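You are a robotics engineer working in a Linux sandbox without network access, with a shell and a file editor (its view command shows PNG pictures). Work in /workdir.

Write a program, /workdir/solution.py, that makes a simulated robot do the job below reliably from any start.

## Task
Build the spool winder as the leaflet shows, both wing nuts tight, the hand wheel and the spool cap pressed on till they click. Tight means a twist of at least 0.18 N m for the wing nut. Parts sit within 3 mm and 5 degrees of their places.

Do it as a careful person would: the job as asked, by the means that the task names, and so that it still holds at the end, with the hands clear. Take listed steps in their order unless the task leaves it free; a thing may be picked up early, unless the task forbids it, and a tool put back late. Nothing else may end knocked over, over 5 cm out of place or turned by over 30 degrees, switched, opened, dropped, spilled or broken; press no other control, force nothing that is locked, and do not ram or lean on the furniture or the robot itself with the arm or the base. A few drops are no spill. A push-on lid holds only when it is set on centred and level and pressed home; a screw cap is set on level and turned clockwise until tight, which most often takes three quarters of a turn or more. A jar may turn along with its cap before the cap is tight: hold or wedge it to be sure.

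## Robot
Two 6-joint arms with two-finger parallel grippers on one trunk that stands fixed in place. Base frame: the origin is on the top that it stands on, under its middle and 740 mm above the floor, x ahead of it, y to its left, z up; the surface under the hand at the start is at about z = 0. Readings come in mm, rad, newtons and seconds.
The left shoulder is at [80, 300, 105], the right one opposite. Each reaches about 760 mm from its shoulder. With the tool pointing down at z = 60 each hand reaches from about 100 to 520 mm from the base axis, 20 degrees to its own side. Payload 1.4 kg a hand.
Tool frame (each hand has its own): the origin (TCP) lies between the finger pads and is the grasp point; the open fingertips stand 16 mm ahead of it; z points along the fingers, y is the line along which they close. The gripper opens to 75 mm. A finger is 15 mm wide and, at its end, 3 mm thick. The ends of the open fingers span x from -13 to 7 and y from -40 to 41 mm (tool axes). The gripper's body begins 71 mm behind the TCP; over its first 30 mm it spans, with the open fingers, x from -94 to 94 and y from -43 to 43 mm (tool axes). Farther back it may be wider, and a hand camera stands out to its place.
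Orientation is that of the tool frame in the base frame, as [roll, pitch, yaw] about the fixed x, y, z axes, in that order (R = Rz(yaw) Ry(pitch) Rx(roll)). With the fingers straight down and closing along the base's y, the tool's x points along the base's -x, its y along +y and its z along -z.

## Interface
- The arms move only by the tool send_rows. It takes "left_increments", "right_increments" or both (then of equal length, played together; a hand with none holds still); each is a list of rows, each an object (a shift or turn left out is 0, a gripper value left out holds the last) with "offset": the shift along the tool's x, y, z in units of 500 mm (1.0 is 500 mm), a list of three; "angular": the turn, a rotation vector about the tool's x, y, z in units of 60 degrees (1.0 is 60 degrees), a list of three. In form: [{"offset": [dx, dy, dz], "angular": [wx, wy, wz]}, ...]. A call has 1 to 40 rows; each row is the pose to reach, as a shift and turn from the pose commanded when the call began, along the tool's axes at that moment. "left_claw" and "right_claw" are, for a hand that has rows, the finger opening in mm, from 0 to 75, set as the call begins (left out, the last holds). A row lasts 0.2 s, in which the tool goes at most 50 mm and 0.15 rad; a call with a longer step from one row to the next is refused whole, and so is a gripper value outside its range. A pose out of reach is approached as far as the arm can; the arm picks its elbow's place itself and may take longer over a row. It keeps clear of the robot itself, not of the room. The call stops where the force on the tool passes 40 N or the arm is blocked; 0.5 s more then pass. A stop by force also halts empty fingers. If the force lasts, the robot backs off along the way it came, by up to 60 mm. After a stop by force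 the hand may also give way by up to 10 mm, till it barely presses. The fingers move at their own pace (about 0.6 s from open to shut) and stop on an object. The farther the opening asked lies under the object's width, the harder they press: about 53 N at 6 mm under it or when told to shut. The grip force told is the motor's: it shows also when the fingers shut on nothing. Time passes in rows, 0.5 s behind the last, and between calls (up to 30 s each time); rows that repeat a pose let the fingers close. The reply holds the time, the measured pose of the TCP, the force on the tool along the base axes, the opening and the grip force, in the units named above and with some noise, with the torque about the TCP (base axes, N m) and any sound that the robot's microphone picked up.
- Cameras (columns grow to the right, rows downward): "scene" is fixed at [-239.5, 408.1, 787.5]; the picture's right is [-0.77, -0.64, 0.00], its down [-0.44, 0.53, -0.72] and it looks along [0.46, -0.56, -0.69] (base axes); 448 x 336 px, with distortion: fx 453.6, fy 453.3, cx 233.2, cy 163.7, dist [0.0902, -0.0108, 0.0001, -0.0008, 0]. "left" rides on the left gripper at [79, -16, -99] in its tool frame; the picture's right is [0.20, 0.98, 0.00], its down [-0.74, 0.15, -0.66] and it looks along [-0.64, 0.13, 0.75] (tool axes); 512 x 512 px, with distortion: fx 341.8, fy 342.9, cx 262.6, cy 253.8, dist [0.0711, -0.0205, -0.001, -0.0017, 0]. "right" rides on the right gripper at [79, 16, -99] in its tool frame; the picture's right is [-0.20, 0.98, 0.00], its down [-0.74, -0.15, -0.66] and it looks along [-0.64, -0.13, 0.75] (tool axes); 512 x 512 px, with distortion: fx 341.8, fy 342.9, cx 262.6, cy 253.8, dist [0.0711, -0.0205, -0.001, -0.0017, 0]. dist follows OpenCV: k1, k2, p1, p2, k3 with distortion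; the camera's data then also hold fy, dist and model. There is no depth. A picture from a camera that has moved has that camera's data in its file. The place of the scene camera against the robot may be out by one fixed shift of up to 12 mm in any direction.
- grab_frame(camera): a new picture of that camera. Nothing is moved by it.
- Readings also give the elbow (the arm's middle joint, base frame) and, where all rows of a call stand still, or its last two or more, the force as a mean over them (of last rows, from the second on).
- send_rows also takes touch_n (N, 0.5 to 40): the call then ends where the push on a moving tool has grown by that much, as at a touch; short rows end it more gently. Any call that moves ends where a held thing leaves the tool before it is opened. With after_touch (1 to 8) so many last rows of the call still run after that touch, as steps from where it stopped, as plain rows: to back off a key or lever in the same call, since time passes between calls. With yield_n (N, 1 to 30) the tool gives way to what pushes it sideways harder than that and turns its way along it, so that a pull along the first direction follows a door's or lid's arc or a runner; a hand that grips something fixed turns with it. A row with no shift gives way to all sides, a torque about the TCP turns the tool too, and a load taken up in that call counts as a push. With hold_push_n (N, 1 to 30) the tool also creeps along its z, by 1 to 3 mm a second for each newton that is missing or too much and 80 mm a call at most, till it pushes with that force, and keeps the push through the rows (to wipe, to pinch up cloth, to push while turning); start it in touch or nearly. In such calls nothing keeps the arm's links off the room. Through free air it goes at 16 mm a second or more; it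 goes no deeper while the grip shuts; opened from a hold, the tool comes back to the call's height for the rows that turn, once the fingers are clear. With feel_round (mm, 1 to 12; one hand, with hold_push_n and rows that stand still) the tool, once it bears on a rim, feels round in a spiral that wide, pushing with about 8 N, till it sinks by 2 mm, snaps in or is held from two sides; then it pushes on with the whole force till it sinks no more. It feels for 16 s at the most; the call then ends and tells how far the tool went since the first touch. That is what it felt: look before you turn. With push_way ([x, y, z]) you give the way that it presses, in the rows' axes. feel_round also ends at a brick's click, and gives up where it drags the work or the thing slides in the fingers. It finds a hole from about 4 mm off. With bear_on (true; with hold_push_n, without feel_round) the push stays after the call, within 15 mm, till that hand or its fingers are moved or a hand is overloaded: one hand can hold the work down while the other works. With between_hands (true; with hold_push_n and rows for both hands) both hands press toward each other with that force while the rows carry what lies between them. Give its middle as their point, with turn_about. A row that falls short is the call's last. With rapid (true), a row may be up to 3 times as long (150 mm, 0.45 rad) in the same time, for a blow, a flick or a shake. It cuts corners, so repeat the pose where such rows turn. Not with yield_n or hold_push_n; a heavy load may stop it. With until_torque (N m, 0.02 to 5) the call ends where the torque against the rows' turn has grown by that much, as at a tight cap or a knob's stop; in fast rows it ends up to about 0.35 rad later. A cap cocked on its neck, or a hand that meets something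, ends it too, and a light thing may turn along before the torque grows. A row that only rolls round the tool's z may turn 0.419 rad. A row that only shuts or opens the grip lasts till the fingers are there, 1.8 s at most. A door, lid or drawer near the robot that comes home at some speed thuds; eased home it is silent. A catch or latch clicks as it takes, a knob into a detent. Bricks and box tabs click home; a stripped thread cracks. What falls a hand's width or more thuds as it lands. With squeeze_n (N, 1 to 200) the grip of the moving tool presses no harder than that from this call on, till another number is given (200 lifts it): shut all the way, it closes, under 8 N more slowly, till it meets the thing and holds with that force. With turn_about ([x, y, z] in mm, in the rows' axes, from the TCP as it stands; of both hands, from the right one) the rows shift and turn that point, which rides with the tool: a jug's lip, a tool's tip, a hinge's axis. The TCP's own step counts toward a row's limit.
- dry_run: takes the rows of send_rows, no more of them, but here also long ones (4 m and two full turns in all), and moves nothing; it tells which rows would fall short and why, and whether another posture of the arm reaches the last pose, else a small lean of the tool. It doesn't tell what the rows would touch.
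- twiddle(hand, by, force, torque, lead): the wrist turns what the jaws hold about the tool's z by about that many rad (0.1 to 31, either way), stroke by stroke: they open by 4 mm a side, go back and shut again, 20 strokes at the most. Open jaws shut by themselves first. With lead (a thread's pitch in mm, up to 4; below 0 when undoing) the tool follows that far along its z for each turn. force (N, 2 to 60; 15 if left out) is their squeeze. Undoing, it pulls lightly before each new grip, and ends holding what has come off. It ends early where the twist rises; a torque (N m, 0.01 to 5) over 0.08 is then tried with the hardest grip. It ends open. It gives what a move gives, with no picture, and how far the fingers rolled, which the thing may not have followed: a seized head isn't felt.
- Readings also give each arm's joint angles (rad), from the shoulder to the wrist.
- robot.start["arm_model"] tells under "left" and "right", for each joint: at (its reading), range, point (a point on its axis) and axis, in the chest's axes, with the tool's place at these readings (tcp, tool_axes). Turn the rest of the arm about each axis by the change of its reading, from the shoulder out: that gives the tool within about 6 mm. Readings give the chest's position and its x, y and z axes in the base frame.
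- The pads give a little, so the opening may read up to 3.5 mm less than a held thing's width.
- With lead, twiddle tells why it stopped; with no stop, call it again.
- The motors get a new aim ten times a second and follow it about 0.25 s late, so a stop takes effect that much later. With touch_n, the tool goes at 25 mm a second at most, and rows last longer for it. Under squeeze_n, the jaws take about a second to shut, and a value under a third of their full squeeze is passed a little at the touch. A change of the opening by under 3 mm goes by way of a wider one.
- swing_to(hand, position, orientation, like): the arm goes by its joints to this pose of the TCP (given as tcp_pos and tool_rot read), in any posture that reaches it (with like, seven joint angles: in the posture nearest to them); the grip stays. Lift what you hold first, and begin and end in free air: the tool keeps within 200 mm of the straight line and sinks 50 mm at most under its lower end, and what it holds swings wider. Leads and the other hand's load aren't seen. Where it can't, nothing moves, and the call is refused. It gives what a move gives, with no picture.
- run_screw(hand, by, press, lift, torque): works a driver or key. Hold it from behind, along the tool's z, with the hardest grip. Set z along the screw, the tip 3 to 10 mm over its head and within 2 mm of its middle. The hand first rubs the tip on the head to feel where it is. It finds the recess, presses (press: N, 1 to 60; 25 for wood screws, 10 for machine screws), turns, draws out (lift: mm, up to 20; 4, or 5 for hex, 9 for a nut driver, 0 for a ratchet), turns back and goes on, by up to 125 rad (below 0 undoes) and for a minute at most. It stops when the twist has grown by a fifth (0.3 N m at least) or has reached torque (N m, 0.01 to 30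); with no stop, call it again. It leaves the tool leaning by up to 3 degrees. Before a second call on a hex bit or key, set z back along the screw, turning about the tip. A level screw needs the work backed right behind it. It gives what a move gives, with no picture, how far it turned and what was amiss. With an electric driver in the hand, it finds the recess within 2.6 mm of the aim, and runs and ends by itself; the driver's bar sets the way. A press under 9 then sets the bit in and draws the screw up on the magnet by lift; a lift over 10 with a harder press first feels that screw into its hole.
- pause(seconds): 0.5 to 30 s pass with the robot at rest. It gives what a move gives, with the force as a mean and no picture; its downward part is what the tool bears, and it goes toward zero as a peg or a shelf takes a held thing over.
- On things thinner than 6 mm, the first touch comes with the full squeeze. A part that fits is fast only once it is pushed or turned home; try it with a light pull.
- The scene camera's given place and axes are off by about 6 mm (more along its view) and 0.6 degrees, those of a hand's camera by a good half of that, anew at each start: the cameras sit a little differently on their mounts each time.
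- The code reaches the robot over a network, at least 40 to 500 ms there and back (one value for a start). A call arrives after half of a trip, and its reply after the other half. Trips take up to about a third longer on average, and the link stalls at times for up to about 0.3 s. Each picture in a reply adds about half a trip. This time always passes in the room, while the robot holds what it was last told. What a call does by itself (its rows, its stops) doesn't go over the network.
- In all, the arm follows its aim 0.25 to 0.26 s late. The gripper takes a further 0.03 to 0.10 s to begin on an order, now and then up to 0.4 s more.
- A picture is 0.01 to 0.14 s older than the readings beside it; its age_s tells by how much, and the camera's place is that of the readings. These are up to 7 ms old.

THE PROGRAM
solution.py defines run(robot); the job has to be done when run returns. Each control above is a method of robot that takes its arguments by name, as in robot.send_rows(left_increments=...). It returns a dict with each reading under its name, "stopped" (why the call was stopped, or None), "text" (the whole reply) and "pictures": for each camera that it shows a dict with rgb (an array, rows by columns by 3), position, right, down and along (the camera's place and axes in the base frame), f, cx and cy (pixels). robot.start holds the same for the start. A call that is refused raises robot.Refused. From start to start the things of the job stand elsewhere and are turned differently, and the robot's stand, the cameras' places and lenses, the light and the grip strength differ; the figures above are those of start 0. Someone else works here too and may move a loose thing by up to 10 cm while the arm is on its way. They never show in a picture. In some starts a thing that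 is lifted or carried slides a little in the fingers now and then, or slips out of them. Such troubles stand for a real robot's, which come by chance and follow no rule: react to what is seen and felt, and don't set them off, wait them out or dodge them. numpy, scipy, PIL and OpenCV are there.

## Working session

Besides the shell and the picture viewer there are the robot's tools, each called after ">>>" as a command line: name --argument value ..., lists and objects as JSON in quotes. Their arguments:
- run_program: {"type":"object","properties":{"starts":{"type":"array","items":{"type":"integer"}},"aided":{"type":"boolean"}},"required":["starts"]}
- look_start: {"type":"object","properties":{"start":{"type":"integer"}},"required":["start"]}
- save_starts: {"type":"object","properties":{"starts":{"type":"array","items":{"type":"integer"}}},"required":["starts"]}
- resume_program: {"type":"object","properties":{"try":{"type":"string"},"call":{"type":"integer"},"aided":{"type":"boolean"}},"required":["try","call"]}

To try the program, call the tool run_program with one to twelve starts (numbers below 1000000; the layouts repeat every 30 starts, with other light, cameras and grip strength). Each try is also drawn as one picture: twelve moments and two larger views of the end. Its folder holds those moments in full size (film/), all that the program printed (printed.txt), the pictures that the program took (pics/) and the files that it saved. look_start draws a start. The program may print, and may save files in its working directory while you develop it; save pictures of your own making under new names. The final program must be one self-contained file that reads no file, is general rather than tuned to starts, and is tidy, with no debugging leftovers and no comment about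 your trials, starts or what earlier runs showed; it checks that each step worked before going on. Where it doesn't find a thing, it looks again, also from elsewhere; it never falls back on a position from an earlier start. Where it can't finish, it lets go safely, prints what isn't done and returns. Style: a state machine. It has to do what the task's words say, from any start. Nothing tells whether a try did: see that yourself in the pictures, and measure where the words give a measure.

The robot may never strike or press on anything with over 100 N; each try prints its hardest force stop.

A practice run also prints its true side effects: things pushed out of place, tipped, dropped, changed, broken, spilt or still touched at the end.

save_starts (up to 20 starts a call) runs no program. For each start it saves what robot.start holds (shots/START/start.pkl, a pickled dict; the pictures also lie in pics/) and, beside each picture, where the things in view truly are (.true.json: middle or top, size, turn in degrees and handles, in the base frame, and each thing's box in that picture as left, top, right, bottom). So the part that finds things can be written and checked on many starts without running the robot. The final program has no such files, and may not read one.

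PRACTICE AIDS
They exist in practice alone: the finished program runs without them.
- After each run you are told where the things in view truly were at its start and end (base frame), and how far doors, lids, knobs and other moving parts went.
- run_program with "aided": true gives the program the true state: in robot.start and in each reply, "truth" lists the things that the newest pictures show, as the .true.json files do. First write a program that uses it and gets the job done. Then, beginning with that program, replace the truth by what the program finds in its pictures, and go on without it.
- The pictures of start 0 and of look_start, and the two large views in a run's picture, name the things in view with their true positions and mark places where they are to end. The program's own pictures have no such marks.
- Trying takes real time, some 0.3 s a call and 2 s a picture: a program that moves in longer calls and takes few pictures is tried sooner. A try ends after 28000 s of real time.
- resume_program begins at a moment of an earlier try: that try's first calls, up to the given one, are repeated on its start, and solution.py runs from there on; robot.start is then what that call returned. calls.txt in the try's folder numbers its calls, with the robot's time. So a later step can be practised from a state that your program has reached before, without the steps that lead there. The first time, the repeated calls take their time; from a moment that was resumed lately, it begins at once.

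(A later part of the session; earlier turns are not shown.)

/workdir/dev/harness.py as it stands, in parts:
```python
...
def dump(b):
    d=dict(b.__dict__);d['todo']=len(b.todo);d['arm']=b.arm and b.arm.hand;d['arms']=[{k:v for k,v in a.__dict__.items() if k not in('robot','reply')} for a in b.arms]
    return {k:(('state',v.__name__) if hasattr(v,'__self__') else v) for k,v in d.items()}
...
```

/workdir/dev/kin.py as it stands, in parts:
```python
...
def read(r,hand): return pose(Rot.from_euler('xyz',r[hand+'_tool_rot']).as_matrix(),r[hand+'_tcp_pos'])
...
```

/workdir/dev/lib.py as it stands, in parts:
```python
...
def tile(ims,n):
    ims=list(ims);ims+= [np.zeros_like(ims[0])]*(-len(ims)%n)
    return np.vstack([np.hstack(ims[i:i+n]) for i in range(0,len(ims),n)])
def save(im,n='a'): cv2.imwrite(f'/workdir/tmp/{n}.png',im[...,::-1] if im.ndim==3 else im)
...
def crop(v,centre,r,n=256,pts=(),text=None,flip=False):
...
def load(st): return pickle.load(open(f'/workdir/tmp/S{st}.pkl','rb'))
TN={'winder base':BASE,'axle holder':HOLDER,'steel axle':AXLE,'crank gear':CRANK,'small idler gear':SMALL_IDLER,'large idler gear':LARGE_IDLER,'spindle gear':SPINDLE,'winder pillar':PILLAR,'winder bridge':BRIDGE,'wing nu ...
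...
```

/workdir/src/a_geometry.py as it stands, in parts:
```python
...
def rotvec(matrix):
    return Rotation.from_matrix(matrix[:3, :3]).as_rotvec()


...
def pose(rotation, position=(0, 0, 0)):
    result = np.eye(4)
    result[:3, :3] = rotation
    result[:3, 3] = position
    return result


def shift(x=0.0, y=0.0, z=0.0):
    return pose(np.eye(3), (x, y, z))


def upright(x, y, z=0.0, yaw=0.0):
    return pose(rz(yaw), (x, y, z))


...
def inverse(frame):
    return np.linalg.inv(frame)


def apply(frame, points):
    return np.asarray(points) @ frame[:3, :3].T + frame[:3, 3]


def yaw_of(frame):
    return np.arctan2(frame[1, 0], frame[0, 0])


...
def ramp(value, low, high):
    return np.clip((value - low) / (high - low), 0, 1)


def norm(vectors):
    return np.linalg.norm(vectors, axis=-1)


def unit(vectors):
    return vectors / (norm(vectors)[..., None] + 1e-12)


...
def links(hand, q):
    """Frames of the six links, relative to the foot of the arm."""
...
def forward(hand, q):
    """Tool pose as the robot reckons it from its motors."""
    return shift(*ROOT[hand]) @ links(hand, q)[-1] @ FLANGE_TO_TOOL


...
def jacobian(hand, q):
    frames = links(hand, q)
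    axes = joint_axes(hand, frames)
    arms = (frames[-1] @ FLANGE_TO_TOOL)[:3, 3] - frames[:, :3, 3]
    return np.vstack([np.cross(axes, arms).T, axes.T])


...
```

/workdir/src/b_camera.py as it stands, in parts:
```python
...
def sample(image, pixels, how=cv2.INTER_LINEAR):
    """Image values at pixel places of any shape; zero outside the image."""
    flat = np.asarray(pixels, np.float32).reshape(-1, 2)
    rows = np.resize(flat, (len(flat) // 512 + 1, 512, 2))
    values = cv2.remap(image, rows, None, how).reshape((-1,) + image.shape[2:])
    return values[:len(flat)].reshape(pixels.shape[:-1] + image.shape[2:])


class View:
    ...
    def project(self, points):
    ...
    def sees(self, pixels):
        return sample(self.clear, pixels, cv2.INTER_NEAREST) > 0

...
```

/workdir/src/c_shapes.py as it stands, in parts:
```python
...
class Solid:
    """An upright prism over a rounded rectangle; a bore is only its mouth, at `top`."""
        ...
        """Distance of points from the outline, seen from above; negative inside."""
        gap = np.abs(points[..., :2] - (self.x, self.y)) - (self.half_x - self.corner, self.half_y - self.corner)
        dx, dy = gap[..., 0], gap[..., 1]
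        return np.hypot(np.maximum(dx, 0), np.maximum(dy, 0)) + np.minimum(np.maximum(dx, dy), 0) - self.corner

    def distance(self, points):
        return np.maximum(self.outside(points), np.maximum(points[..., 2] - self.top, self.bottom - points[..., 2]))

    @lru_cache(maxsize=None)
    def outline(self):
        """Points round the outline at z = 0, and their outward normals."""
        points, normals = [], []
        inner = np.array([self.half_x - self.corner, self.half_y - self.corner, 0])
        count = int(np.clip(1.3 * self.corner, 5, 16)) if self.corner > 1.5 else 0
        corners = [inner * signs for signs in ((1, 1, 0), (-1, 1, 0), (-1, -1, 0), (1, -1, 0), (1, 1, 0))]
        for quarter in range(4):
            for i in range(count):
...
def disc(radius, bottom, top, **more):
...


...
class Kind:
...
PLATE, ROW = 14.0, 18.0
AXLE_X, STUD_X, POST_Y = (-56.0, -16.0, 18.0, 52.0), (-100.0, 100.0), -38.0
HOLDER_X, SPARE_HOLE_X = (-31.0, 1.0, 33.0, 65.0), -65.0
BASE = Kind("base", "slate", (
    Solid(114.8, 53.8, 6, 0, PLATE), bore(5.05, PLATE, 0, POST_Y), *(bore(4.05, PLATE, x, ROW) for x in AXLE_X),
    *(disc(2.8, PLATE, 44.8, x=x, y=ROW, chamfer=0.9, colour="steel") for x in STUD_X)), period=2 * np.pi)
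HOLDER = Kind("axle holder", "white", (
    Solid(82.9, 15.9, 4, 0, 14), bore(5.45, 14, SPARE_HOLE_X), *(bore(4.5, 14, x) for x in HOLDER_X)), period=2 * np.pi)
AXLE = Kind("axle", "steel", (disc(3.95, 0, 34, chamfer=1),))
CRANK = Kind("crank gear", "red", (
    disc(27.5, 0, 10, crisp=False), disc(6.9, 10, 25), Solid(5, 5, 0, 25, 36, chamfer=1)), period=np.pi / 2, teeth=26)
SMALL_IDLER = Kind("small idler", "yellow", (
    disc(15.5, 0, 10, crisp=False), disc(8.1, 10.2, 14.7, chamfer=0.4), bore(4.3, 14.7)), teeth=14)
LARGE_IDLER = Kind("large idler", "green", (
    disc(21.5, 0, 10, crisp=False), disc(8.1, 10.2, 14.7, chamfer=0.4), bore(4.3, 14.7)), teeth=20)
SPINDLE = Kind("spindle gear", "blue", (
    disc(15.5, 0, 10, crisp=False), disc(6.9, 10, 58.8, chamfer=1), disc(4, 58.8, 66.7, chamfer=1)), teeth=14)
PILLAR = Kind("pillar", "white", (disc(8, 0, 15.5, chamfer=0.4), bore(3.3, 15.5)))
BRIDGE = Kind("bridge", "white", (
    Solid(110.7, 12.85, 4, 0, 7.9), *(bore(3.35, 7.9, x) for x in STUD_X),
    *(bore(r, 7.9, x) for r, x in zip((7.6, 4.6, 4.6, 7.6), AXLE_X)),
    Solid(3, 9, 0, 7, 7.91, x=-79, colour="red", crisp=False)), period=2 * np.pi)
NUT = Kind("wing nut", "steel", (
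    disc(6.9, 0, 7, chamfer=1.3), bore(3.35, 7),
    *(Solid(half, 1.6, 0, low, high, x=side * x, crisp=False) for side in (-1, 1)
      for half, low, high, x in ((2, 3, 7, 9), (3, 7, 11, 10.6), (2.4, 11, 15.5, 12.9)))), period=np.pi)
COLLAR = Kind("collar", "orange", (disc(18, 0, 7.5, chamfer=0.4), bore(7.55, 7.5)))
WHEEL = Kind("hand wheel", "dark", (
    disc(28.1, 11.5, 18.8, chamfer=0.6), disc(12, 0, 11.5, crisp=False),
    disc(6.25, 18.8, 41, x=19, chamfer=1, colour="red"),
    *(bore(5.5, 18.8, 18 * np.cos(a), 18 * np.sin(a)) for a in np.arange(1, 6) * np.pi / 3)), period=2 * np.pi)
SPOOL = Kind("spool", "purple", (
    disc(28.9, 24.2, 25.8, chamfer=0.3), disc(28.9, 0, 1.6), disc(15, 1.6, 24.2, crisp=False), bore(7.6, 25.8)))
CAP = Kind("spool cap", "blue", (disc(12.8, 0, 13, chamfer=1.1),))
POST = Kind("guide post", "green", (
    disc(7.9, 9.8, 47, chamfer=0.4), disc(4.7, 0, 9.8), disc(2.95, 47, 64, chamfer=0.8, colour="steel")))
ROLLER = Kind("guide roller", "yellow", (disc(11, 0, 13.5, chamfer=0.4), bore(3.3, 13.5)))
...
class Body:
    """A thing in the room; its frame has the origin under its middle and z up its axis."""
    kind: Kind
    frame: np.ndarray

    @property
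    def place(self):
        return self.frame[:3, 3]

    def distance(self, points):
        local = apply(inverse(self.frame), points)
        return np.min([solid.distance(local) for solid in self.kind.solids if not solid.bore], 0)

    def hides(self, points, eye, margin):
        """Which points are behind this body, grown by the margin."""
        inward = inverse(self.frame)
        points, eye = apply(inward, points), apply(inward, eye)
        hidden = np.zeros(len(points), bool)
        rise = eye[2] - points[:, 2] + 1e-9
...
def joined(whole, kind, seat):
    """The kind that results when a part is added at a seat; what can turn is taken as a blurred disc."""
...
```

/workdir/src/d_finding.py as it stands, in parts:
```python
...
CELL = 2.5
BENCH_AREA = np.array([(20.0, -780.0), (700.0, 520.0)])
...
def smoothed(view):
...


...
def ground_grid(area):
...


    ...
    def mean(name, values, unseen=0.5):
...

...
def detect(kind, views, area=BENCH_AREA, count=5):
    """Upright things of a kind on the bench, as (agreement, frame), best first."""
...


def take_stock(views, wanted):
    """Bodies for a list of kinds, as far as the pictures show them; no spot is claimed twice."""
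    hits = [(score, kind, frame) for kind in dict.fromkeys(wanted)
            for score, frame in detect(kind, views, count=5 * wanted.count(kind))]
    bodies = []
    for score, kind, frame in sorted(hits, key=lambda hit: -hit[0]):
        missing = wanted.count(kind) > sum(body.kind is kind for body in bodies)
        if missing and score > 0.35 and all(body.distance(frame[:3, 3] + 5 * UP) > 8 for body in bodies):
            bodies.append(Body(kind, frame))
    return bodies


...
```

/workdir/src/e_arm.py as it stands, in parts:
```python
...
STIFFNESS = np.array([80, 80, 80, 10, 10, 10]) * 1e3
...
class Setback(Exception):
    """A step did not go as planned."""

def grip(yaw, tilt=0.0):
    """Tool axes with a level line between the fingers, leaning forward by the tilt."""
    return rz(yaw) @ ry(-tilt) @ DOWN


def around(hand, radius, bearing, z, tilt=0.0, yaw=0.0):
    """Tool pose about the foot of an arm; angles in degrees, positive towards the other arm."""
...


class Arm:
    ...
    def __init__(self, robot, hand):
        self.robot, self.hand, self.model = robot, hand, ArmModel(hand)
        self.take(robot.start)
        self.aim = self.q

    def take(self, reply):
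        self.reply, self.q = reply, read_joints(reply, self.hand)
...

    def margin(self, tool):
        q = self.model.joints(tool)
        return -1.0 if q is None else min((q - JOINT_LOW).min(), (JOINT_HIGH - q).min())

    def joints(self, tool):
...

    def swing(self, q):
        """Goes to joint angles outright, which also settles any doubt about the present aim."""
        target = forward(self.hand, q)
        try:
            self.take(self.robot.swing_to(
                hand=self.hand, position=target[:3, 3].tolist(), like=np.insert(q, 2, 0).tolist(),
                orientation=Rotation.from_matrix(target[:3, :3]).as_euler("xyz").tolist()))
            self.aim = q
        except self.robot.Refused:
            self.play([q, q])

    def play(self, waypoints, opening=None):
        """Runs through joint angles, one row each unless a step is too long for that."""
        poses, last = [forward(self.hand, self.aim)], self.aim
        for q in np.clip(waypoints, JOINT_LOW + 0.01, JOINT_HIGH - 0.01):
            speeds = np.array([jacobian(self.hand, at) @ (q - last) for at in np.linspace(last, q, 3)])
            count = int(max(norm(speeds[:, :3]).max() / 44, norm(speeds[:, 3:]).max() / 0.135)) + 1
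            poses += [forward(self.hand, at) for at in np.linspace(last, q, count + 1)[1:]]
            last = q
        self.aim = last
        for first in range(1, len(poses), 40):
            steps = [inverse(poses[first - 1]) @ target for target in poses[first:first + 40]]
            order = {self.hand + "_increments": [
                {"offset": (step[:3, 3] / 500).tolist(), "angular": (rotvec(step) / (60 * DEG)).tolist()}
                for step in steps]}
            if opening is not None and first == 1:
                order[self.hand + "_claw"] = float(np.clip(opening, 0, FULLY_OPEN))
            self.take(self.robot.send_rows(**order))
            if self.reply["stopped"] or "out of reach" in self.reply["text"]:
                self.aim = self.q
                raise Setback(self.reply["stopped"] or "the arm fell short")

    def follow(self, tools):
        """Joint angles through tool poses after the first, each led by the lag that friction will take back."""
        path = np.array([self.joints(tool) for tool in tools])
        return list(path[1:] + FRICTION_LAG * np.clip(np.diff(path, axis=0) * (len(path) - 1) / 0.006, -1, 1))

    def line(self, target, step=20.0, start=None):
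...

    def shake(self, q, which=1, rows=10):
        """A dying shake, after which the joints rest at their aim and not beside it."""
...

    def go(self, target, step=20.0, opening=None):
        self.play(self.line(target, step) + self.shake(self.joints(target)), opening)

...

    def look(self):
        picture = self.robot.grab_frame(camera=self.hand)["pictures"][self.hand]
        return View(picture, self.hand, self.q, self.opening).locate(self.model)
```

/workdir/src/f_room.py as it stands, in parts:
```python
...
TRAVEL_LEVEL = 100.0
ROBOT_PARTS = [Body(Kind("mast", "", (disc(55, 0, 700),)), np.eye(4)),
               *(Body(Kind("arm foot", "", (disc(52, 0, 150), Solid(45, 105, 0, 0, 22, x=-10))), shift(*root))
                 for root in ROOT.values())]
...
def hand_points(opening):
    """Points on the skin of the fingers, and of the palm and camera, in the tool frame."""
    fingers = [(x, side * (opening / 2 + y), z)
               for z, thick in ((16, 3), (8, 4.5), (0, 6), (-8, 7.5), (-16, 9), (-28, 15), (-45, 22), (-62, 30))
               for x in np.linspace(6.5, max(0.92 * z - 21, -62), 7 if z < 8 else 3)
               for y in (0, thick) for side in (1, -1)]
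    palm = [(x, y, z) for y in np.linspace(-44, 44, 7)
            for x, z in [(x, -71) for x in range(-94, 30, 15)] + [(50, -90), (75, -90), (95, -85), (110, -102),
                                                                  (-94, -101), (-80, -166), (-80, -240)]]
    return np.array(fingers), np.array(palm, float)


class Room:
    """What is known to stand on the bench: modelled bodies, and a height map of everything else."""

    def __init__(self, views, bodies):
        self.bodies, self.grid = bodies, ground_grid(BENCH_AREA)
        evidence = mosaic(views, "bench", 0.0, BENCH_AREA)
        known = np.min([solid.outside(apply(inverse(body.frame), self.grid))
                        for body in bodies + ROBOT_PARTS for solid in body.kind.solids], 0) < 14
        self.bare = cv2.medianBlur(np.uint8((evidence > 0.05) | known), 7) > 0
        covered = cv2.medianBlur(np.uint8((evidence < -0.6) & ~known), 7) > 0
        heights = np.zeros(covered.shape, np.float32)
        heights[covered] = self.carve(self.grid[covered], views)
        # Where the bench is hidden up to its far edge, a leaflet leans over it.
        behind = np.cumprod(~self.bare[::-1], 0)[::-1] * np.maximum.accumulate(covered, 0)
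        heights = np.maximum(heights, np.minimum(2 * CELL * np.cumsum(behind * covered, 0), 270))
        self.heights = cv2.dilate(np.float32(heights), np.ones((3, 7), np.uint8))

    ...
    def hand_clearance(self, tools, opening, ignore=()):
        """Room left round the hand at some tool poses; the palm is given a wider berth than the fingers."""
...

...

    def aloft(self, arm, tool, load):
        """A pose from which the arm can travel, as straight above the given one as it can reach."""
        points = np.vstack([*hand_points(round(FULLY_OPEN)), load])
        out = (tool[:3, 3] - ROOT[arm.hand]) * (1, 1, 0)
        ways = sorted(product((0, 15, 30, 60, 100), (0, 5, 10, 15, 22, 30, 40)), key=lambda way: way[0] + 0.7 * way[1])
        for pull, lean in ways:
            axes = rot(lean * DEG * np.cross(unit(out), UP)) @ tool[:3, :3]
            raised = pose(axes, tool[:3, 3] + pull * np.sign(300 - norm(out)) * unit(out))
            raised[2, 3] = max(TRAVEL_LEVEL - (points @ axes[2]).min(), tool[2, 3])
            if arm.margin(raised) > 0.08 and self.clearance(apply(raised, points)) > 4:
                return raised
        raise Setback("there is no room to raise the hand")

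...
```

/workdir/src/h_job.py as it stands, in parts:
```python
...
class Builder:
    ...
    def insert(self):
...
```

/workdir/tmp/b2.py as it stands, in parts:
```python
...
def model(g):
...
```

```bash
cd /workdir && cp -r src tmp/src_v1 && python - <<'E'
p='src/e_arm.py';s=open(p).read()
s=s.replace("""        self.aim = self.q

    def take""","""        self.aim, self.adrift = self.q, True

    def take""")
s=s.replace("""    def margin(self, tool):""",'''    @property
    def twist(self):
        """Torque in N m with which the tool is held back from turning clockwise."""
        return self.reply[self.hand + "_torque"][2]

    def margin(self, tool):''')
s=s.replace("""            self.aim = q
        except""","""            self.aim, self.adrift = q, False
        except""")
old=s[s.index("    def play(self"):s.index("    def follow(self")]
new='''    def play(self, waypoints, opening=None, **options):
        """Runs through joint angles, one row each unless a step is too long for that."""
        poses, last = [forward(self.hand, self.aim)], self.aim
        pace = 3 if options.get("rapid") else 1
        for q in np.clip(waypoints, JOINT_LOW + 0.01, JOINT_HIGH - 0.01):
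            speeds = np.array([jacobian(self.hand, at) @ (q - last) for at in np.linspace(last, q, 3)])
            count = int(max(norm(speeds[:, :3]).max() / 44, norm(speeds[:, 3:]).max() / 0.135) / pace) + 1
            poses += [forward(self.hand, at) for at in np.linspace(last, q, count + 1)[1:]]
            last = q
        self.aim = last
        for first in range(1, len(poses), 40):
            steps = [inverse(poses[first - 1]) @ target for target in poses[first:first + 40]]
            order = {self.hand + "_increments": [
                {"offset": (step[:3, 3] / 500).tolist(), "angular": (rotvec(step) / (60 * DEG)).tolist()}
                for step in steps]}
            if opening is not None and first == 1:
                order[self.hand + "_claw"] = float(np.clip(opening, 0, FULLY_OPEN))
            self.take(self.robot.send_rows(**order, **options))
            if self.reply["stopped"] or "short" in self.reply["text"] or "out of reach" in self.reply["text"]:
                self.aim, self.adrift = self.q, True
                raise Halt(self.reply["stopped"] or "the arm fell short")

'''
s=s.replace(old,new)
s=s.replace('''def grip(yaw''','''class Halt(Setback):
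    """The robot ended a motion early."""


def grip(yaw''')
old=s[s.index("    def go(self"):s.index("    def look(self")]
new='''    def go(self, target, step=20.0):
        self.play(self.line(target, step) + self.shake(self.joints(target), 0.85, 8))

    def bearing_down(self, q, force):
        """The aim with which the arm, held up at these joint angles, presses straight down."""
        return q - force * jacobian(self.hand, q + self.model.errors[:6])[2] / STIFFNESS

'''
s=s.replace(old,new);open(p,'w').write(s)

p='src/f_room.py';s=open(p).read()
old=s[s.index("ROBOT_PARTS = "):s.index("@lru_cache")]
new='''ROBOT_PARTS = [Body(Kind("mast", "", (disc(55, 0, 38), disc(39, 0, 85), disc(28, 0, 700, x=-10))), np.eye(4)),
               *(Body(Kind("arm foot", "", (disc(38, 0, 75), Solid(42, 108, 0, 0, 5))), shift(*root))
                 for root in ROOT.values())]


'''
s=s.replace(old,new)
s=s.replace("[(50, -90), (75, -90), (95, -85), (110, -102),\n                                                                  (-94, -101), (-80, -166), (-80, -240)]]","[(50, -95), (72, -105), (90, -87), (106, -105),\n                                                                  (-94, -101), (-80, -166), (-80, -240)]]")
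s=s.replace('''class Room:''','''def own_clearance(arm, tool, opening):
    """Room between the hand and its own upper arm, both as it is and as the robot reckons it."""
    points = np.vstack([hand_points(round(opening))[0], (86, -20 * SIDE[arm.hand], -120)])
    needed = np.r_[np.full(len(points) - 1, 47), 60]
    q, least = arm.model.joints(tool), np.inf
    for angles in (q, q + arm.model.errors[:6]):
        frames = links(arm.hand, angles)
        local = apply(inverse(frames[1]) @ frames[-1] @ FLANGE_TO_TOOL, points)
        least = min(least, (norm(local - np.clip(local[:, 2:], 0, 264) * UP) - needed).min())
    return least


class Room:''')
s=s.replace("heights = np.maximum(heights, np.minimum(2 * CELL * np.cumsum(behind * covered, 0), 270))","heights = np.where(behind, np.minimum(2 * CELL * np.cumsum(behind * covered, 0), 270), heights)")
s=s.replace("self.heights = cv2.dilate(np.float32(heights), np.ones((3, 7), np.uint8))","self.heights = cv2.dilate(np.float32(heights), np.ones((1, 7), np.uint8))")
s=s.replace('''    def aloft(self''','''    def free_spots(self, part, turns):
        """Frames on the bare bench at which a part could be put down."""
        footprint = np.vstack([solid.outline()[0][::3] for solid in part.kind.solids]) + UP
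        for x, y, turn in product(range(150, 460, 50), range(-550, 310, 50), turns):
            points = apply(upright(x, y, 0, turn), footprint)
            cells = ((points[:, :2] - BENCH_AREA[0]) / CELL).astype(int)
            if self.open_bench[tuple(cells.T)].all() and self.clearance(points, (part,)) > 18:
                yield upright(x, y, 0, turn)

    def aloft(self''')
s=s.replace("""        self.bare = cv2.medianBlur(np.uint8((evidence > 0.05) | known), 7) > 0
""","""        bare = cv2.medianBlur(np.uint8((evidence > 0.05) | known), 7)
        self.open_bench = cv2.erode(bare, np.ones((15, 15), np.uint8)) > 0
""").replace("np.cumprod(~self.bare[::-1], 0)","np.cumprod(bare[::-1] == 0, 0)")
s=s.replace("self.bodies, self.grid = bodies, ground_grid(BENCH_AREA)","self.bodies, grid = bodies, ground_grid(BENCH_AREA)").replace("self.grid","grid")
old=s[s.index("    def aloft(self"):]
new='''    def aloft(self, arm, tool, points, opening):
        """A pose from which the arm can travel, as straight above the given one as it can reach."""
        out = (tool[:3, 3] - ROOT[arm.hand]) * (1, 1, 0)
        ways = sorted(product((0, 15, 30, 60, 100, 150), (0, 5, 10, 15, 22, 30, 40, -20), (0, 40, 80)),
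                      key=lambda way: way[0] + 0.7 * abs(way[1]) + way[2])
        for pull, lean, ahead in ways:
            axes = rot(lean * DEG * np.cross(unit(out), UP)) @ tool[:3, :3]
            raised = pose(axes, tool[:3, 3] + pull * np.sign(300 - norm(out)) * unit(out) + (ahead, 0, 0))
            raised[2, 3] = max(TRAVEL_LEVEL - (points @ axes[2]).min(), tool[2, 3])
            if (arm.margin(raised) > 0.08 and own_clearance(arm, raised, opening) > 12
                    and self.clearance(apply(raised, points)) > 6):
                return raised
        raise Setback("there is no room to raise the hand")

    def route(self, arm, target, opening, load=np.zeros((0, 3))):
        """Joint angles that lead up, across and down to the target; `load` are points of a held part."""
        points = np.vstack([*hand_points(round(opening)), load])
        start, end = (self.aloft(arm, tool, points, opening) for tool in (arm.tool, target))
        for radii in ((0, 900), (220, 400), (250, 330), (190, 190)):
            corners = [arm.joints(start)]
            for tool in (start, end) * (radii[0] > 0):
                out = (tool[:3, 3] - ROOT[arm.hand]) * (1, 1, 0)
                drawn_in = shift(*(np.clip(norm(out), *radii) - norm(out)) * unit(out)) @ tool
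                corners.append(arm.joints(drawn_in if arm.margin(drawn_in) > 0.05 else tool))
            corners.append(arm.joints(end))
            passed = [arm.model.tool(q) for a, b in zip(corners, corners[1:])
                      for q in np.linspace(a, b, int(8 * np.abs(b - a).max()) + 1)]
            if (self.clearance(np.vstack([apply(tool, points) for tool in passed])) > 3
                    and min(own_clearance(arm, tool, opening) for tool in passed) > 5):
                return arm.line(start, 30) + corners[1:] + arm.line(target, 35, end)
        raise Setback("there is no clear way across the bench")
'''
s=s.replace(old,new);open(p,'w').write(s)

p='src/d_finding.py';s=open(p).read()
old=s[s.index("def take_stock"):]
new='''def take_stock(views, wanted, known=(), area=BENCH_AREA):
    """Bodies for a list of kinds, as far as the pictures show them; no spot is claimed twice."""
    hits = [(score, kind, frame) for kind in dict.fromkeys(wanted)
            for score, frame in detect(kind, views, area, 3 + 3 * wanted.count(kind))]
    bodies = []
    for score, kind, frame in sorted(hits, key=lambda hit: -hit[0]):
        missing = wanted.count(kind) > sum(body.kind is kind for body in bodies)
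        if missing and score > 0.35 and all(body.distance(frame[:3, 3] + 5 * UP) > 8 for body in [*known, *bodies]):
            bodies.append(Body(kind, frame))
    return bodies


def axles_in(holder, views):
    """The axles of a full holder, whose one empty hole, dark against its rim, tells which way round it lies."""
    def shade(x):
        rings = apply(holder.frame @ shift(x, 0, 14), np.multiply.outer((0.6, 2.4), AXLE.solids[0].outline()[0]))
        shades = [np.divide(*np.median(sample(smoothed(view), view.project(rings))[..., 1] + 1.0, 1))
                  for view in views if view.sees(view.project(rings)).all()]
        return np.median(shades) if shades else 0.55

    if shade(SPARE_HOLE_X) > shade(-SPARE_HOLE_X):
        holder.frame = holder.frame @ pose(rz(np.pi))
    return [Body(AXLE, holder.frame @ shift(x, 0, 4)) for x in HOLDER_X]


'''
s=s.replace(old,new);open(p,'w').write(s)
p='src/c_shapes.py';s=open(p).read()
s=s.replace("for x in HOLDER_X)), period=2 * np.pi)","for x in HOLDER_X)), period=np.pi)");open(p,'w').write(s)
E
cat > src/g_plan.py <<'E'
# ---------------------------------------------------------------- the leaflet, and how to hold each part

ANY_TURN = tuple(np.arange(-180, 180, 15) * DEG)
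TILTS = tuple(np.array([10, 0, 18, 26, -12, 33, 40, -24, 46, -36]) * DEG)


@dataclass(frozen=True)
class Hold:
    """Where the fingers take a part: its width there, and the height down to which they reach."""
    width: float
    low: float
    turns: tuple = ANY_TURN

    def tool(self, turn, tilt):
        """The tool in the frame of the part; a leaning finger grips near its lower corner."""
        x = 3 * np.clip(tilt / (20 * DEG), -1, 1)
        return pose(grip(turn, tilt), (self.low + (5.5 - abs(x)) * np.sin(abs(tilt))) * UP) @ shift(-x, 0, -16)

    @property
    def wide(self):
        return min(self.width + 18, FULLY_OPEN)

    @property
    def loose(self):
        return self.width + 9


HOLDS = {AXLE: Hold(8, 15), CRANK: Hold(14, 12.5), SMALL_IDLER: Hold(31, 2), LARGE_IDLER: Hold(43, 2),
         SPINDLE: Hold(14, 19), PILLAR: Hold(16, 3), BRIDGE: Hold(26, 1.8, (0, np.pi)),
         NUT: Hold(14, 2, (0, np.pi)), COLLAR: Hold(36, 1.8), WHEEL: Hold(56, 7),
         SPOOL: Hold(58, 16), CAP: Hold(26, 3), POST: Hold(16, 22), ROLLER: Hold(22, 1.8)}


@dataclass(frozen=True)
class Step:
    """One part and its seat on the base. Its underside first meets something at the level `mouth`."""
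    kind: Kind
    x: float
    y: float
    z: float
    mouth: float
    turns: tuple = ANY_TURN
    clicks: bool = False

    def frame(self, turn, level=None):
        return upright(self.x, self.y, self.z if level is None else level, turn)

    def way(self, turn):
        """Frames on the base through which the part gets to its seat."""
        if self.kind is NUT:
            return [self.frame(turn, self.mouth + HOVER)] + [self.frame(turn - by, self.mouth - 2) for by in STROKE]
        return [self.frame(turn, level) for level in np.linspace(self.mouth + HOVER, self.z, 3)]


AXLE_TOP, STUD_TOP, BRIDGE_TOP, SHAFT_TOP = 38.0, 44.8, 37.4, 72.8
HOVER = 15.0
STROKE = np.linspace(0, np.pi, 9)
WING_SPAN = 42.0
LEAFLET = (*(Step(AXLE, x, ROW, 4, PLATE) for x in AXLE_X),
           *(Step(kind, x, ROW, PLATE, AXLE_TOP) for kind, x in zip((CRANK, SMALL_IDLER, LARGE_IDLER, SPINDLE), AXLE_X)),
           *(Step(PILLAR, x, ROW, PLATE, STUD_TOP) for x in STUD_X),
           Step(BRIDGE, 0, ROW, 29.5, SHAFT_TOP, turns=(0,)),
           *(Step(NUT, x, ROW, BRIDGE_TOP, STUD_TOP) for x in STUD_X),
           Step(COLLAR, AXLE_X[3], ROW, BRIDGE_TOP, SHAFT_TOP),
           Step(WHEEL, AXLE_X[0], ROW, 39, 50, turns=(), clicks=True),
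           Step(SPOOL, AXLE_X[3], ROW, 45, SHAFT_TOP),
           Step(CAP, AXLE_X[3], ROW, SHAFT_TOP, 80.7, clicks=True),
           Step(POST, 0, POST_Y, 4.2, PLATE),
           Step(ROLLER, 0, POST_Y, 51.2, 68.2))


@dataclass
class Move:
    """A way to take a part somewhere: `grasp` is the tool in the part's frame, `way` the frames it passes."""
    cost: float = np.inf
    arm: Arm = None
    part: Body = None
    grasp: np.ndarray = None
    way: list = None


def cheapest(moves):
    return min(moves, key=lambda move: move.cost, default=Move())


def lowered_to(frame):
    return [shift(z=height) @ frame for height in (30, 15, 0)]


class Planner:
    """Chooses arm, grasp and turn for a part; `failed` are tool poses that did not work before."""

    def __init__(self, room, arms, part, failed=()):
        self.room, self.arms, self.part, self.failed = room, arms, part, failed
        self.hold, self.known = HOLDS[part.kind], {}

    def awkwardness(self, arm, way, grasp, opening):
        """Cost of the postures along a way; infinite if one is out of reach or touches something."""
        tools = [frame @ grasp for frame in way]
        key = arm.hand, opening, (tools[-1].round(3) + 0.0).tobytes()
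        if key not in self.known:
            self.known[key] = np.inf
            margin = min(arm.margin(tool) for tool in (*tools[::2], tools[-1]))
            if margin > 0.08:
                own = min(own_clearance(arm, tool, opening) for tool in tools)
                clearance = self.room.hand_clearance(tools, opening, (self.part,)) if own > 0 else 0
                if clearance > 0.5:
                    self.known[key] = (np.mean([arm.model.joints(tool)[5] for tool in (tools[0], tools[-1])]) ** 2 / 2
                                       + 4 * (ramp(margin, 0.35, 0.08) + ramp(clearance, 6, 0.5)) + 8 * ramp(own, 15, 0)
                                       + 6 * sum(np.allclose(tools[-1][:3, :3], bad[:3, :3], atol=0.3)
                                                 and norm(tools[-1][:3, 3] - bad[:3, 3]) < 15 for bad in self.failed))
        return self.known[key]

    def carrying(self, arm, grasp, ways):
        """The best of some ways for a part that is held with this grasp."""
        return cheapest(Move(self.awkwardness(arm, way, grasp, self.hold.loose), arm, self.part, grasp, way)
                        for way in ways)

    def direct(self, start, ways):
        best = Move()
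        for tilt, arm, turn in product(TILTS, self.arms, self.hold.turns):
            grasp, cost = self.hold.tool(turn, tilt), ((tilt - TILTS[0]) / (14 * DEG)) ** 2
            if cost < best.cost:
                cost += 0.5 * self.awkwardness(arm, lowered_to(start), grasp, self.hold.wide)
            if cost < best.cost:
                move = self.carrying(arm, grasp, ways)
                best = cheapest([best, replace(move, cost=move.cost + cost)])
        return best

    def by_way_of_bench(self, ways):
        """The first of two moves, for a part that cannot get to its seat in one."""
        part, goal, options = self.part, ways[0][-1][:3, 3], []
        turns = ANY_TURN[::3] if part.kind in (BRIDGE, NUT) else (0,)
        spots = sorted(self.room.free_spots(part, turns),
                       key=lambda spot: np.hypot(norm(spot[:3, 3] - goal), norm(spot[:3, 3] - part.place)))
        for spot in spots:
            ends = [spot] if len(turns) > 1 else [spot @ pose(rz(turn)) for turn in ANY_TURN]
            first = self.direct(part.frame, [lowered_to(end) for end in ends])
            second = self.direct(first.way[-1], ways) if first.arm else first
            if second.arm:
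                options.append(replace(first, cost=first.cost + 2 * second.cost))
                if len(options) == 6:
                    break
        return cheapest(options)

    def winding(self, seat):
        """The best half turn in which to wind a nut down to its seat, again and again."""
        best = Move()
        for tilt, arm, turn in product(sorted(TILTS, key=abs), self.arms, ANY_TURN):
            grasp, cost = self.hold.tool(0, tilt), (tilt / (10 * DEG)) ** 2 + (arm is not self.arms[0])
            if cost < best.cost:
                way = [seat @ pose(rz(turn - by)) for by in STROKE]
                best = cheapest([best, Move(cost + self.awkwardness(arm, way, grasp, WING_SPAN), arm, self.part, grasp, way)])
        return best


E
cat > tmp/i1.py <<'E'
import sys; sys.path.insert(0,'dev')
from lib import *
class FA(Arm):
    def __init__(s,h,m): s.hand=h;s.model=m;s.q=m.joints(around(h,250,-50,150))
ims=[]
for st in map(int,sys.argv[2:]):
    V,M,T=load(st);t=time.process_time()
    if sys.argv[1]=='new':
        B=take_stock(V,[BASE,HOLDER]+[s.kind for s in LEAFLET if s.kind is not AXLE],ROBOT_PARTS);B+=axles_in(next(b for b in B if b.kind is HOLDER),V)
    else: B=[Body(next(k for k in TN.values() if k.name==b.kind.name),b.frame) for b in pickle.load(open(f'tmp/R{st}.pkl','rb')).bodies]
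    room=Room(V,B);t2=time.process_time();arms=[FA(h,M[h]) for h in M];base=next(b for b in B if b.kind is BASE);o=''
    pickle.dump(room,open(f'tmp/R{st}.pkl','wb'))
    im=cv2.applyColorMap((np.sqrt(room.heights/270)*255).astype('u1'),cv2.COLORMAP_TURBO)[...,::-1].copy();im[room.open_bench]=(70,60,40)
    for b in B+ROBOT_PARTS: cv2.polylines(im,[((apply(b.frame,b.kind.solids[0].outline()[0])[:,:2]-BENCH_AREA[0])/CELL)[:,::-1].astype('i4')],True,(255,255,255))
    ims.append(im[::-1,::-1])
    def say(m): return f'{m.arm.hand[0]}{np.degrees(np.arcsin(-m.grasp[2,0])):.0f}/{m.cost:.1f}'
    def trav(m):
        a=m.arm
        try: T=shift(z=30)@m.part.frame@m.grasp;room.route(a,T,40);a.q=a.joints(T);room.route(a,m.way[0]@m.grasp,30);a.q=a.joints(m.way[0]@m.grasp);return ''
        except Setback as e: return f'[{e}]'
    for s in LEAFLET:
        ways=[[base.frame@f for f in s.way(w)] for w in s.turns or (0,1.57,3.14,4.71)];P=[Planner(room,arms,b) for b in B if b.kind is s.kind];o+=f' {s.kind.name.split()[-1][:3]}:'
        if not P: o+='MISSING';continue
        m=cheapest(p.direct(p.part.frame,ways) for p in P)
        if not m.arm:
            m=cheapest(p.by_way_of_bench(ways) for p in P)
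            if m.arm: o+='F'+say(m)+trav(m)+f'{m.way[-1][:2,3]}>';m.part.frame=m.way[-1];m=Planner(room,arms,m.part).direct(m.part.frame,ways)
        if m.arm: o+=say(m)+trav(m)
        else: o+=f'NONE{P[0].part.place[:2].round()}'
        p=m.part or P[0].part;B.remove(p)
        if s.kind is NUT: w=Planner(room,sorted(arms,key=lambda a:a is not m.arm),p).winding(base.frame@s.frame(0));o+='W'+(say(w) if w.arm else 'NONE')
        base.kind=joined(base.kind,s.kind,s.frame(0))
    print(st,'%.0f %.0f'%(t2-t,time.process_time()-t2),o,flush=True)
save(tile(ims,3),'a'+sys.argv[2])
E
(python tmp/i1.py new 0 1 2 3 4 5 > tmp/o1.txt 2>&1 & python tmp/i1.py new 6 7 8 9 10 11 > tmp/o2.txt 2>&1; wait); cat tmp/o1.txt tmp/o2.txt
```

```text
0 18 16  axl:r10/1.3 axl:r10/1.3 axl:r10/1.3 axl:r10/1.3 gea:r10/0.0 idl:l26/4.6 idl:r10/3.2 gea:r10/0.0 pil:r10/2.4 pil:l40/7.3 bri:r18/1.5 nut:r18/3.0Wr10/4.9 nut:Fl18/1.4[450.   0.]>r18/0.4Wr10/4.0 col:r10/0.4 whe:r10/0.1 spo:r10/2.2 cap:r10/0.9 pos:r10/0.0 rol:r10/0.0
1 18 18  axl:r10/1.3 axl:r10/1.3 axl:r10/1.3 axl:r10/1.3 gea:l10/0.0 idl:l10/3.1 idl:l10/3.0 gea:r18/0.4 pil:l10/2.4 pil:r10/2.3 bri:l18/0.7 nut:l10/0.2Wl-0/2.9 nut:r10/0.8Wr10/4.0 col:r18/0.5 whe:r18/0.4 spo:r18/0.3 cap:r10/1.5 pos:r10/0.0 rol:r10/0.5
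2 20 17  axl:r10/1.3 axl:r10/1.3 axl:r10/1.3 axl:r10/1.3 gea:r10/0.0 idl:r10/3.6 idl:r10/3.5 gea:r10/0.0 pil:r10/2.6 pil:r18/3.7 bri:r10/3.3 nut:r10/1.1Wr-0/3.3 nut:Fl10/0.7[350. -50.]>r10/0.3Wr10/4.0 col:r18/1.7 whe:r10/0.4 spo:r10/0.1 cap:r10/0.9 pos:r10/0.0 rol:r10/0.0
3 20 16  axl:r10/1.3 axl:r10/1.3 axl:r10/1.3 axl:r10/1.3 gea:r10/0.0 idl:r10/3.6 idl:r10/3.4 gea:r10/0.0 pil:r10/2.4 pil:r10/2.4 bri:r10/1.4 nut:r26/1.7Wr-0/2.9 nut:Fl33/5.1[ 200. -150.]>r10/0.1Wr10/4.0 col:r18/1.2 whe:r-0/0.7 spo:r10/0.1 cap:r10/0.9 pos:r10/0.0 rol:r10/0.0
4 18 18  axl:r10/1.3 axl:r10/1.3 axl:r10/1.3 axl:r10/1.3 gea:r10/0.0 idl:r10/3.5 idl:r-0/3.7 gea:r10/0.0 pil:r10/2.4 pil:r10/2.3 bri:r10/1.4 nut:r10/0.5Wr-0/2.9 nut:r26/2.4Wr10/4.3 col:r10/0.8 whe:r10/0.2 spo:r10/0.0 cap:NONE[ 623. -526.] pos:r10/0.0 rol:r10/0.0
5 18 16  axl:r10/1.6 axl:r10/1.3 axl:r10/1.3 axl:r10/1.3 gea:l18/0.3 idl:r10/3.4 idl:r10/3.1 gea:l26/1.3 pil:l10/2.4 pil:l26/3.8 bri:r26/2.2 nut:l10/1.6Wl-0/4.8 nut:r10/0.3Wr10/4.0 col:r10/1.4 whe:l18/0.4 spo:r18/0.3 cap:r18/1.3 pos:r10/0.0 rol:r10/0.0
6 19 17  axl:r10/1.3 axl:r10/1.3 axl:r10/1.3 axl:r10/1.3 gea:r10/0.0 idl:r10/3.6 idl:r10/3.3 gea:r10/0.0 pil:r10/2.7 pil:r10/2.3 bri:r10/1.3 nut:r10/0.4Wr-0/2.9 nut:NONE[412. 490.]Wr10/5.0 col:r18/0.8 whe:r10/0.4 spo:r10/0.0 cap:NONE[376. 424.] pos:r10/0.3 rol:r10/0.1
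7 17 21  axl:r10/1.3 axl:r10/1.3 axl:r10/1.3 axl:r10/1.4 gea:r10/0.0 idl:r10/3.1 idl:r10/3.1 gea:l18/0.3 pil:r10/2.3 pil:l18/2.7 bri:Fl10/1.3[300.   0.]>r10/0.4 nut:r26/2.3Wr-0/2.9 nut:l10/3.3Wl10/6.3 col:r10/0.6 whe:r10/0.0 spo:r18/0.4 cap:r10/1.1 pos:r10/0.0 rol:r10/0.0
8 18 18  axl:r10/1.3 axl:r10/1.3 axl:r10/1.3 axl:r10/1.3 gea:l10/0.0 idl:l10/3.2 idl:l10/3.4 gea:r10/0.0 pil:l10/2.4 pil:r10/2.3 bri:r18/0.9 nut:l10/0.0Wl-0/2.9 nut:Fl10/2.0[250.  50.]>r10/0.9Wr10/4.0 col:r10/0.2 whe:r18/0.8 spo:r10/0.1 cap:r26/2.6 pos:r10/0.0 rol:r10/0.0
9 19 15  axl:r10/1.3 axl:r10/1.4 axl:r-0/1.7 axl:l40/7.1 gea:r10/0.0 idl:r10/3.3 idl:r18/3.6 gea:l33/2.7 pil:l10/2.3 pil:r40/7.2 bri:r-0/7.1 nut:l10/2.1Wr-0/4.4 nut:r33/5.2Wr10/4.0 col:r10/0.4 whe:r10/0.1 spo:r10/0.0 cap:r10/0.9 pos:r18/0.4 rol:r10/0.0
10 18 19  axl:r10/1.3 axl:r10/1.3 axl:r10/1.3 axl:r10/1.3 gea:r10/0.0 idl:r10/3.2 idl:l10/3.2 gea:l10/0.0 pil:l18/2.7 pil:l10/2.3 bri:r18/0.8 nut:Fl18/3.2[450.   0.]>r18/1.0Wr-0/2.9 nut:l10/0.4Wl10/4.0 col:r18/0.4 whe:r10/0.0 spo:r18/0.3 cap:r-24/13.8 pos:r10/0.0 rol:r18/0.3
11 19 17  axl:r10/1.3 axl:r10/1.3 axl:r10/1.3 axl:r10/1.3 gea:r10/0.0 idl:r10/3.5 idl:r10/3.4 gea:r10/0.0 pil:r10/2.4 pil:r10/2.7 bri:r10/2.0 nut:r10/0.7Wr-0/2.9 nut:r18/0.5Wr10/4.2 col:r10/1.0 whe:r10/1.2 spo:r10/0.0 cap:r10/0.9 pos:r10/0.1 rol:r10/0.0
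```

```bash
cd /workdir && cat > tmp/v5.py <<'E'
import sys;sys.path.insert(0,'/workdir/dev')
from lib import *
a=cv2.imread('tmp/a0.png')[...,::-1];ims=[]
for st,c in ((4,(623,-526,0)),(6,(110,-357,0))):
    V,M,T=load(st);c=np.array(c,float)
    sc=[v.sees(v.project(c+np.random.RandomState(0).randn(50,3)*12)).mean()/norm(v.eye-c) for v in V]
    for i in np.argsort(sc)[::-1][:2]: ims.append(crop(V[i],c,130,390,flip=True))
print([(round(s,2),f[:2,3]) for s,f in detect(CAP,V,count=6)]);print([(round(s,2),f[:2,3]) for s,f in detect(NUT,V,count=12)]);print([(t['name'],t['centre']) for t in T if t['name'] in('wing nut','spool cap')])
save(np.vstack([a,np.hstack(ims)]))
E
python tmp/v5.py
```

```text
[(np.float64(0.79), array([  97.5, -360. ])), (np.float64(0.62), array([ 402., -129.])), (np.float64(0.37), array([376. , 423.5])), (np.float64(0.29), array([369. , 261.5])), (np.float64(0.24), array([335.5, 427. ])), (np.float64(0.19), array([331., 274.]))]
[(np.float64(0.6), array([348.5, -18.5])), (np.float64(0.52), array([  71., -208.])), (np.float64(0.45), array([ 229., -268.])), (np.float64(0.44), array([411.5, 490. ])), (np.float64(0.43), array([ 451. , -198.5])), (np.float64(0.41), array([437.5, 491. ])), (np.float64(0.3), array([307.5, 270. ])), (np.float64(0.29), array([362.5, 395. ])), (np.float64(0.26), array([326.5,  31. ])), (np.float64(0.26), array([357.5, 312.5])), (np.float64(0.25), array([361. , 368.5])), (np.float64(0.23), array([261.5, 204. ]))]
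[('wing nut', [467.0, -185.0, 8.0]), ('wing nut', [358.0, -9.0, 8.0]), ('spool cap', [122.0, -361.0, 7.0])]
```

View /workdir/tmp/a.png

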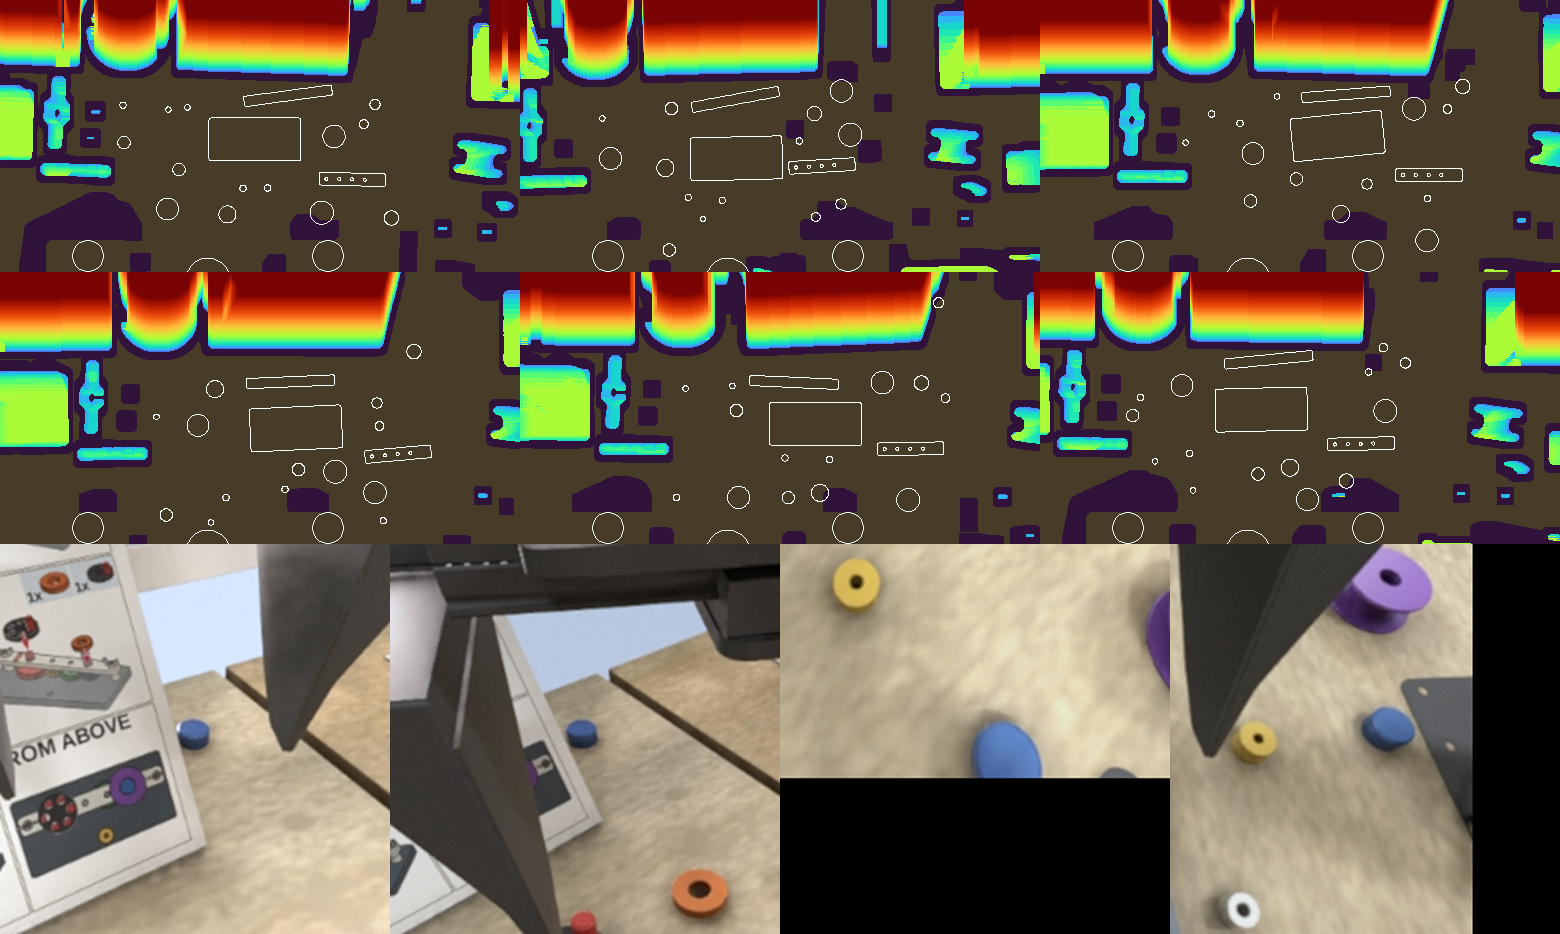

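```bash
cd /workdir && cat > tmp/j3.py <<'E'
import sys;sys.path.insert(0,'/workdir/dev')
from lib import *
def gauge(B,T):
    a=[];b=[]
    for x in B:
        c=[np.array(t['centre'][:2]) for t in T if t['name'] in TN and TN[t['name']].name==x.kind.name and x.kind.name!='axle']
        if c:
            c=min(c,key=lambda c:norm(c-x.place[:2]))
            if norm(c-x.place[:2])<45: a.append(x.place[:2]);b.append(c)
    a=np.array(a)@(1,1j);b=np.array(b)@(1,1j);k=np.vdot(a-a.mean(),b-b.mean());k/=abs(k);t=b.mean()-k*a.mean()
    return upright(t.real,t.imag,0,np.angle(k)),np.abs(k*a+t-b).max()
if __name__=='__main__':
  for st in range(12):
    V,M,T=load(st);A,e=gauge(pickle.load(open(f'tmp/R{st}.pkl','rb')).bodies,T)
    print(st,'%.1f'%e,'yaw %.1f'%(yaw_of(A)/DEG),[apply(A@M[h].foot,ROOT[h])-ROOT[h] for h in SIDE],(M['right'].errors[:6]*1e3).round(),(M['right'].errors[15:17]*1e3).round())
E
python tmp/j3.py
```

```text
0 1.3 yaw 1.9 [array([-17.92,  -0.97,   1.21]), array([ 2.32, -1.62, -1.61])] [-42.   1.  -3.   6. -29.  14.] [ -4. -10.]
1 1.5 yaw -1.6 [array([ 6.98,  2.13, -4.49]), array([-9.84, -0.47, -1.25])] [ 27.  11.  -2. -52. -10. -12.] [  1. -24.]
2 1.4 yaw -0.3 [array([-2.81, -5.15, -0.96]), array([-5.67,  0.53, -0.57])] [  7.  15.  -2. -34.   1. -11.] [  2. -26.]
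3 1.7 yaw -0.7 [array([11.73, -1.19, -2.66]), array([ 4.78,  2.16, -1.66])] [23.  7. -8. 19. 34. 11.] [  3. -14.]
4 3.3 yaw 0.3 [array([-2.09, -2.04, -1.88]), array([ 0.89,  2.09, -1.88])] [ 2.  7. -7.  2. 16. -7.] [  1. -16.]
5 1.0 yaw 0.5 [array([-13.41,  -2.56,   0.35]), array([-7.75, -3.07, -0.86])] [-14.   4.  -7. -30. -23.  39.] [ -3. -13.]
6 1.2 yaw 2.3 [array([-2.45, -3.45, -0.86]), array([21.98, -2.82, -6.23])] [-37.  -4.  -6.  97. -14.  10.] [ 2. -6.]
7 1.4 yaw -0.5 [array([11.22, -3.62, -3.78]), array([ 6.05, -1.12, -2.17])] [ 6.  7. -2. 18. -7. 45.] [ -1. -17.]
8 1.2 yaw -0.6 [array([ 9.51,  2.78, -3.02]), array([ 3.06,  2.02, -2.7 ])] [ 19.   5. -14.  21.  24.  -1.] [  0. -11.]
9 1.8 yaw -0.3 [array([13.66,  1.43, -3.4 ]), array([10.72,  0.37, -4.24])] [12. -2. -1. 38. 20. 58.] [  2. -12.]
10 1.7 yaw 0.4 [array([ 1.24,  0.02, -2.63]), array([ 5.17, -3.7 , -2.71])] [-21.  12.   4.   5. -48.  46.] [ -3. -28.]
11 2.0 yaw -0.3 [array([ 3.84,  2.08, -2.67]), array([ 0.26, -3.1 , -1.11])] [  6.  13.   4. -16. -12.  43.] [ -0. -26.]
```

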